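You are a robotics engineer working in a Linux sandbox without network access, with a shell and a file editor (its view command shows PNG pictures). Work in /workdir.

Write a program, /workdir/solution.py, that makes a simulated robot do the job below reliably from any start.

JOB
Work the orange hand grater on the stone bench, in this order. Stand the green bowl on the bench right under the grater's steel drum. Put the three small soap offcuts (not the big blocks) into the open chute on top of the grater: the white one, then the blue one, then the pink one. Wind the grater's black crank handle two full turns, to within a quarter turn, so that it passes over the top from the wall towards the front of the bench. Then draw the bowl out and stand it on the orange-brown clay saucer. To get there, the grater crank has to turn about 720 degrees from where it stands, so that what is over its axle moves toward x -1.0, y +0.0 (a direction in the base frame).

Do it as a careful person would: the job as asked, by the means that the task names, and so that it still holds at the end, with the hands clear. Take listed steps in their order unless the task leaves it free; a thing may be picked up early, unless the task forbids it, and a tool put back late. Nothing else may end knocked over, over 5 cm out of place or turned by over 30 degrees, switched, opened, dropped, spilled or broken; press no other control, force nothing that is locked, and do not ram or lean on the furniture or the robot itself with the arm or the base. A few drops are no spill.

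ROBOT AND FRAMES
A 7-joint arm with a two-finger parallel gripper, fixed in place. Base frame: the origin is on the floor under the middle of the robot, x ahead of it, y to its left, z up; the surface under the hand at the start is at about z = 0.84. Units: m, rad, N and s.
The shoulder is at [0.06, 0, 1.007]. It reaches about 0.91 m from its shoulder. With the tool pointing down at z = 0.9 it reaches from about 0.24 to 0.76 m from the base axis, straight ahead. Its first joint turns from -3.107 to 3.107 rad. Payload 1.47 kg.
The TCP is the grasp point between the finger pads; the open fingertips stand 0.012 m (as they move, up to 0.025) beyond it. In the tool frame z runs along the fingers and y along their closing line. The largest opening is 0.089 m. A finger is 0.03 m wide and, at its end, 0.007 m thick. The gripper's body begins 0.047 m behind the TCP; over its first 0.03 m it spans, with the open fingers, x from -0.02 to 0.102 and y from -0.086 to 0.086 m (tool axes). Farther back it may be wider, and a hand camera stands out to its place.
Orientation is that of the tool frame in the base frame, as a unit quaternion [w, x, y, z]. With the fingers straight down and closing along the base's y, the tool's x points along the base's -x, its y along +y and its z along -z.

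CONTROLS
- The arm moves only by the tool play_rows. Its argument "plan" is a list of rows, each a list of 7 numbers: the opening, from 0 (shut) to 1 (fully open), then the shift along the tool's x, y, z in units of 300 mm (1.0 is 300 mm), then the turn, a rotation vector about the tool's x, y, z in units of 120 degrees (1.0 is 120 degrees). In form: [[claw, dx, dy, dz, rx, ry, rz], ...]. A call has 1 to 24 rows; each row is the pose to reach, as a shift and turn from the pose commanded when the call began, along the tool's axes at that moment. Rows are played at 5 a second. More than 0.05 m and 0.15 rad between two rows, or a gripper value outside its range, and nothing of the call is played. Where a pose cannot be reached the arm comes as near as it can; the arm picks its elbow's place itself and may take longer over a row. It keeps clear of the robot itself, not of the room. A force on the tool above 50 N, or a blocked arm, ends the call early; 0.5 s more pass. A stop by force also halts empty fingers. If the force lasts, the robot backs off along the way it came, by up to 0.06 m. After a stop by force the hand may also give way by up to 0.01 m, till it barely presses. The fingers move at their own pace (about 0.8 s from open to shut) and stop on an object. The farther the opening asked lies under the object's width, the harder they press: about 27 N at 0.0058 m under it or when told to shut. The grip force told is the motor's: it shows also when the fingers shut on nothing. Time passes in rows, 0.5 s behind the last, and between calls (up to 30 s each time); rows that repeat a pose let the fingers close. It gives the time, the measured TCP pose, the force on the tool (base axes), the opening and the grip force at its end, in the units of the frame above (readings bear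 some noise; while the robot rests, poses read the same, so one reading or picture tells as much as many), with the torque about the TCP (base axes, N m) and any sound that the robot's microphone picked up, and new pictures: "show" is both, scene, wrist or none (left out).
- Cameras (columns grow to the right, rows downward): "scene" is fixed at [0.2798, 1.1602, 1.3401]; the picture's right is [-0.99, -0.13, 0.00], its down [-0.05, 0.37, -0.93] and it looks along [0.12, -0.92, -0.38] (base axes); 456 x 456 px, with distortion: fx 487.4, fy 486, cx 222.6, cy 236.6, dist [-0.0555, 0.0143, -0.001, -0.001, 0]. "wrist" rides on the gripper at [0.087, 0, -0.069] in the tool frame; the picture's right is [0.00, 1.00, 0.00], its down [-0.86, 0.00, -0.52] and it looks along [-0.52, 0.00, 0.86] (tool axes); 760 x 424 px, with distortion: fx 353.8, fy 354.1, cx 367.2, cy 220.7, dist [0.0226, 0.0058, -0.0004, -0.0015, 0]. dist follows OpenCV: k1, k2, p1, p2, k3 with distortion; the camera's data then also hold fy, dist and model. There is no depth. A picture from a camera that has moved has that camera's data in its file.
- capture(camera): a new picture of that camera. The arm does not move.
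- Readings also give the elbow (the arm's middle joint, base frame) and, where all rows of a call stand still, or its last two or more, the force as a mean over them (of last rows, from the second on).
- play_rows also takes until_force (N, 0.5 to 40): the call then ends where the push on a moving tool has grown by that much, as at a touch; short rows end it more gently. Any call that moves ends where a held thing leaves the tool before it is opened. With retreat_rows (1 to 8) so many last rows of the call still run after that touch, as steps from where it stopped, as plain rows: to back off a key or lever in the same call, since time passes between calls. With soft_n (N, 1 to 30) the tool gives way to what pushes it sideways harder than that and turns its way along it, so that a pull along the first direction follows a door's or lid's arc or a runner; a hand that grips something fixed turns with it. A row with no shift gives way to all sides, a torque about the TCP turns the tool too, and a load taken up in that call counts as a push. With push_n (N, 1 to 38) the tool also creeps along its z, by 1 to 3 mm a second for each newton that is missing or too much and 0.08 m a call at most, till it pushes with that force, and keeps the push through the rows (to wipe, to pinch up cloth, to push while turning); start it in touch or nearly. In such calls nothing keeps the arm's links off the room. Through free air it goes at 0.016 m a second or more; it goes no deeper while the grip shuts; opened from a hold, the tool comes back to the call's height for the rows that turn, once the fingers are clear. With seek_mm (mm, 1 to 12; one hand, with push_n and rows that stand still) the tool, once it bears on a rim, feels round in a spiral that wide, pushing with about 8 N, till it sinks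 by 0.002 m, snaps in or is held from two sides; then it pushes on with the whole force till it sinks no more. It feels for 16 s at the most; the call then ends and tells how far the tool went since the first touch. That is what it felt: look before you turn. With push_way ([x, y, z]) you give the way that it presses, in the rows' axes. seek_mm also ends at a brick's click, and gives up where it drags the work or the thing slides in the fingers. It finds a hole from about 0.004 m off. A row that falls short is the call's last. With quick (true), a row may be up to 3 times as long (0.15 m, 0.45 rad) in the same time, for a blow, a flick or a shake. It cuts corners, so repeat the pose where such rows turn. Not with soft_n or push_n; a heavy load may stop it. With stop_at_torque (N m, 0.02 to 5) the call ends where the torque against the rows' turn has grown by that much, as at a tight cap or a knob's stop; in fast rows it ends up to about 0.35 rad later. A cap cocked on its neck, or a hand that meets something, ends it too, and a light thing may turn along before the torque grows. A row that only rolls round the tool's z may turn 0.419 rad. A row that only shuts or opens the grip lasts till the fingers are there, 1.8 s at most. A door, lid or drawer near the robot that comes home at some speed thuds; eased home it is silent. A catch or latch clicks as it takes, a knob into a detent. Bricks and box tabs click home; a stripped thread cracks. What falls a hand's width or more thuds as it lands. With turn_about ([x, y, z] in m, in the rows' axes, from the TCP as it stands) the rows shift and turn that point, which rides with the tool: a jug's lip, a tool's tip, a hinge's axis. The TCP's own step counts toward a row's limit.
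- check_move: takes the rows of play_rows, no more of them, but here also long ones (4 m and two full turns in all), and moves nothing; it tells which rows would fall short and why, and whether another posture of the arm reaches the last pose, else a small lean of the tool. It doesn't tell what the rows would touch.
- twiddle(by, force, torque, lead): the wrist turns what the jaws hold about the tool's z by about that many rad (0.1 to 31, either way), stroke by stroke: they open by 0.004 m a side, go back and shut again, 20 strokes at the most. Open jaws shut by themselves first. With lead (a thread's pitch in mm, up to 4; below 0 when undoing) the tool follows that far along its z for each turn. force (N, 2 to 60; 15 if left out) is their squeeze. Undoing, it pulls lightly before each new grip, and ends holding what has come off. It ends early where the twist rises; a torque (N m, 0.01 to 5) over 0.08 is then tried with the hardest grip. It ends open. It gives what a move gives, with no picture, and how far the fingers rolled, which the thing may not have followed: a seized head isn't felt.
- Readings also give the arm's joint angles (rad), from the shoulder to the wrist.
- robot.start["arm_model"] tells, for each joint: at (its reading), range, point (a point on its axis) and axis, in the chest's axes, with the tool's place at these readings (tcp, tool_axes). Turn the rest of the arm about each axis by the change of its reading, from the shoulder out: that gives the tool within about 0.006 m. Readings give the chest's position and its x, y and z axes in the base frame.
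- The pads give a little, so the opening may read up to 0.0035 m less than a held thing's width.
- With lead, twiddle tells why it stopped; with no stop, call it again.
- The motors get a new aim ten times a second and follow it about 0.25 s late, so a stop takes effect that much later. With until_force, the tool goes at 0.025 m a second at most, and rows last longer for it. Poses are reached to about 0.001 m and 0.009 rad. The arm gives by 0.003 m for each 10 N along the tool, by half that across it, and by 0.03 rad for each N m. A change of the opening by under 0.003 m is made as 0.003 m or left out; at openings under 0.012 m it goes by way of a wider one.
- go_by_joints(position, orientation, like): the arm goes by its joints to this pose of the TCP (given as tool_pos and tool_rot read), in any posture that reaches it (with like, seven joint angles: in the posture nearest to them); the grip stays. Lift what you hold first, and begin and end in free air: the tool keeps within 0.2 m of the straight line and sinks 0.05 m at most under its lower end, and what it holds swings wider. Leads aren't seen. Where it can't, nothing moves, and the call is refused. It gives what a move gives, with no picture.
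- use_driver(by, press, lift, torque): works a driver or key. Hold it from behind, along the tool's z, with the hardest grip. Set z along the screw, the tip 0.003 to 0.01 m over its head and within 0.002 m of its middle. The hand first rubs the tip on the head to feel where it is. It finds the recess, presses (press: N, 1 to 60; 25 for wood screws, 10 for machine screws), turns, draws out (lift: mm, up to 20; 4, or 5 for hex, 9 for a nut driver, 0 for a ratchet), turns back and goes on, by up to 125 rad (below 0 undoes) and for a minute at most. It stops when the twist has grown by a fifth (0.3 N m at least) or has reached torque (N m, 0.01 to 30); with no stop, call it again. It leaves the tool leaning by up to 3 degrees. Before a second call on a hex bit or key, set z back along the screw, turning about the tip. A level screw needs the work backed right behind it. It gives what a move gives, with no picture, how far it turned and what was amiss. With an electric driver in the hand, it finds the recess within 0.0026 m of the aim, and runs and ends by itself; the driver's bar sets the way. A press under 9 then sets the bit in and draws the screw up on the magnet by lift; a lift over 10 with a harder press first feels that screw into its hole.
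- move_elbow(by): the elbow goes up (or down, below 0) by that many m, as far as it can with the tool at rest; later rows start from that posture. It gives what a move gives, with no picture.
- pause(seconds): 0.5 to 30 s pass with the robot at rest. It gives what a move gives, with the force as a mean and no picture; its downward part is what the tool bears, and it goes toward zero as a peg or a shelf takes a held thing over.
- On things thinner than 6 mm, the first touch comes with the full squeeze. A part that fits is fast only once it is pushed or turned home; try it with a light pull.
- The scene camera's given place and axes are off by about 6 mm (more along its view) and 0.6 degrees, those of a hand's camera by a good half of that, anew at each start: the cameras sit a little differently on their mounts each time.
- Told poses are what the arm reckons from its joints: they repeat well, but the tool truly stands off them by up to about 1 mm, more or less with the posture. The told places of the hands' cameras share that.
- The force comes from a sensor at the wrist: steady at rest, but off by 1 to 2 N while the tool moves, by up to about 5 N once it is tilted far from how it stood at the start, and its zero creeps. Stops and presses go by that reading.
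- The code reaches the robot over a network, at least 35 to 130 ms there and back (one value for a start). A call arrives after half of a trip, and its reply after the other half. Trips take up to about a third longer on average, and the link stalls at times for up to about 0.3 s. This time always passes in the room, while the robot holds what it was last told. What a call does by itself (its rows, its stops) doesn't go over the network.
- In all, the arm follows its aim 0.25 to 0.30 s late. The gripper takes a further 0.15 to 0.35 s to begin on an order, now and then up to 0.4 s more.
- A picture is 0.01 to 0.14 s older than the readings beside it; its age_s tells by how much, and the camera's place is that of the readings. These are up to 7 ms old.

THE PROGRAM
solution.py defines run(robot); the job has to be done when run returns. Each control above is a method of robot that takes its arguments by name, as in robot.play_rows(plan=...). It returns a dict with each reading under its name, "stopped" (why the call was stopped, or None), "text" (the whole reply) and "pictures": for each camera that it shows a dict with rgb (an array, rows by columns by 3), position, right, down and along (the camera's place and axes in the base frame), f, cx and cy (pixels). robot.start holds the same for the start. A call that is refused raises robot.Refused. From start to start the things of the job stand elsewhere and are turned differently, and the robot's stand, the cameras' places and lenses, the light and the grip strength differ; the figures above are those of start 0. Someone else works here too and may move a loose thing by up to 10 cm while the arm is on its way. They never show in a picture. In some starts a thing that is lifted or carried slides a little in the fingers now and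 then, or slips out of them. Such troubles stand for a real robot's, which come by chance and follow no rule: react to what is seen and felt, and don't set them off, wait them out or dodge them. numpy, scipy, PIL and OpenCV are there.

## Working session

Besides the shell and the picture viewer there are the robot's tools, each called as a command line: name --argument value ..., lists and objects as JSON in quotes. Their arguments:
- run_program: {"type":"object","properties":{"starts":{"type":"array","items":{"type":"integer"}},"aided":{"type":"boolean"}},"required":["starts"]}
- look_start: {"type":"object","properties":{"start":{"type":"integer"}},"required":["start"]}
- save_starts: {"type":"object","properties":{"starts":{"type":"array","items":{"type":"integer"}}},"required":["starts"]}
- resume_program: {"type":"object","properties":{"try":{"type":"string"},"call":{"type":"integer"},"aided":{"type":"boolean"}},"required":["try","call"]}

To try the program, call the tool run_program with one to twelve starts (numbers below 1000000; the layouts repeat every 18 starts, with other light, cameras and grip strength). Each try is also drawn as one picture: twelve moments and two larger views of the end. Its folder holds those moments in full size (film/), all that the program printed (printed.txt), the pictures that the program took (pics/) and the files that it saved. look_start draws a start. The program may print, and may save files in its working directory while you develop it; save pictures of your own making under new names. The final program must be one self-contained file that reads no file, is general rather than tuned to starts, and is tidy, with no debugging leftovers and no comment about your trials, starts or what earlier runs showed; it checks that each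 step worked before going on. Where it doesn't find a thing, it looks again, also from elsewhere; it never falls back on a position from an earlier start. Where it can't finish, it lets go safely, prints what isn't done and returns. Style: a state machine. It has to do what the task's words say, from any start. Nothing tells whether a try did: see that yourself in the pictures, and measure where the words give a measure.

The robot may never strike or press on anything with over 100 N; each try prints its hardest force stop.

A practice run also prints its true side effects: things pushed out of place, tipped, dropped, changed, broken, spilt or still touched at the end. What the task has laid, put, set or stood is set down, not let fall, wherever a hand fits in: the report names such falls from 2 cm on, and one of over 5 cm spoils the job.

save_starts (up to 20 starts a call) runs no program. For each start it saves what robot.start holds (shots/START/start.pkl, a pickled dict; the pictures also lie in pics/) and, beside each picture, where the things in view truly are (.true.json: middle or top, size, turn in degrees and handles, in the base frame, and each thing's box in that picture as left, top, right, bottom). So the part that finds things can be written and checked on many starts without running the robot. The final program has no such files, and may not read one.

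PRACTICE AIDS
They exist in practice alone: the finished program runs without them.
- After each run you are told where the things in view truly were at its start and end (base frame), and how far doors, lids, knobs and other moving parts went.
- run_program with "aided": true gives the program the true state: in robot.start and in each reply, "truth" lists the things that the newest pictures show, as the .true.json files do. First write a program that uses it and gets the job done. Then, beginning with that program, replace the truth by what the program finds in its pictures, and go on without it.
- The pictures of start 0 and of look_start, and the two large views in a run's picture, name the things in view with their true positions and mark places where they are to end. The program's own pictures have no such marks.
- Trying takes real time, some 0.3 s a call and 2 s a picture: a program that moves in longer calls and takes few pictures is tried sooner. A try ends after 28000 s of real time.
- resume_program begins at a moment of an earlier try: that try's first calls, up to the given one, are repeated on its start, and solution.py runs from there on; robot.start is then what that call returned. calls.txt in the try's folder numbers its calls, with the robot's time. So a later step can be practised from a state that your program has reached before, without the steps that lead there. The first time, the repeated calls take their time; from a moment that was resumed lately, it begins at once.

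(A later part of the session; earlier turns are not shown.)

View /tmp/show.png

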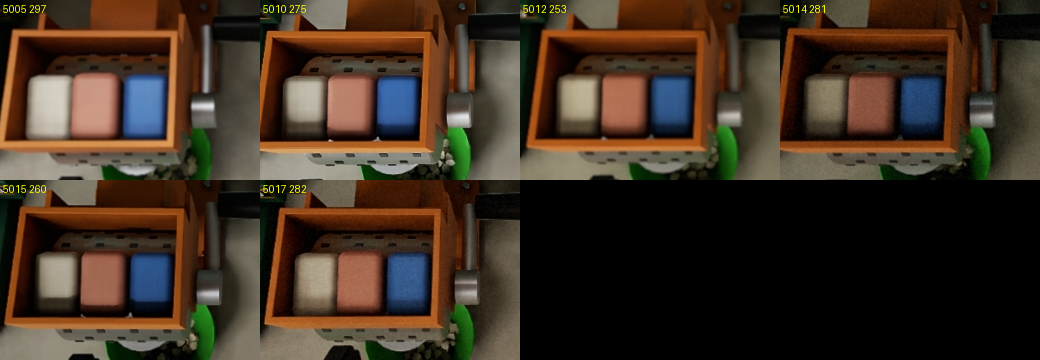

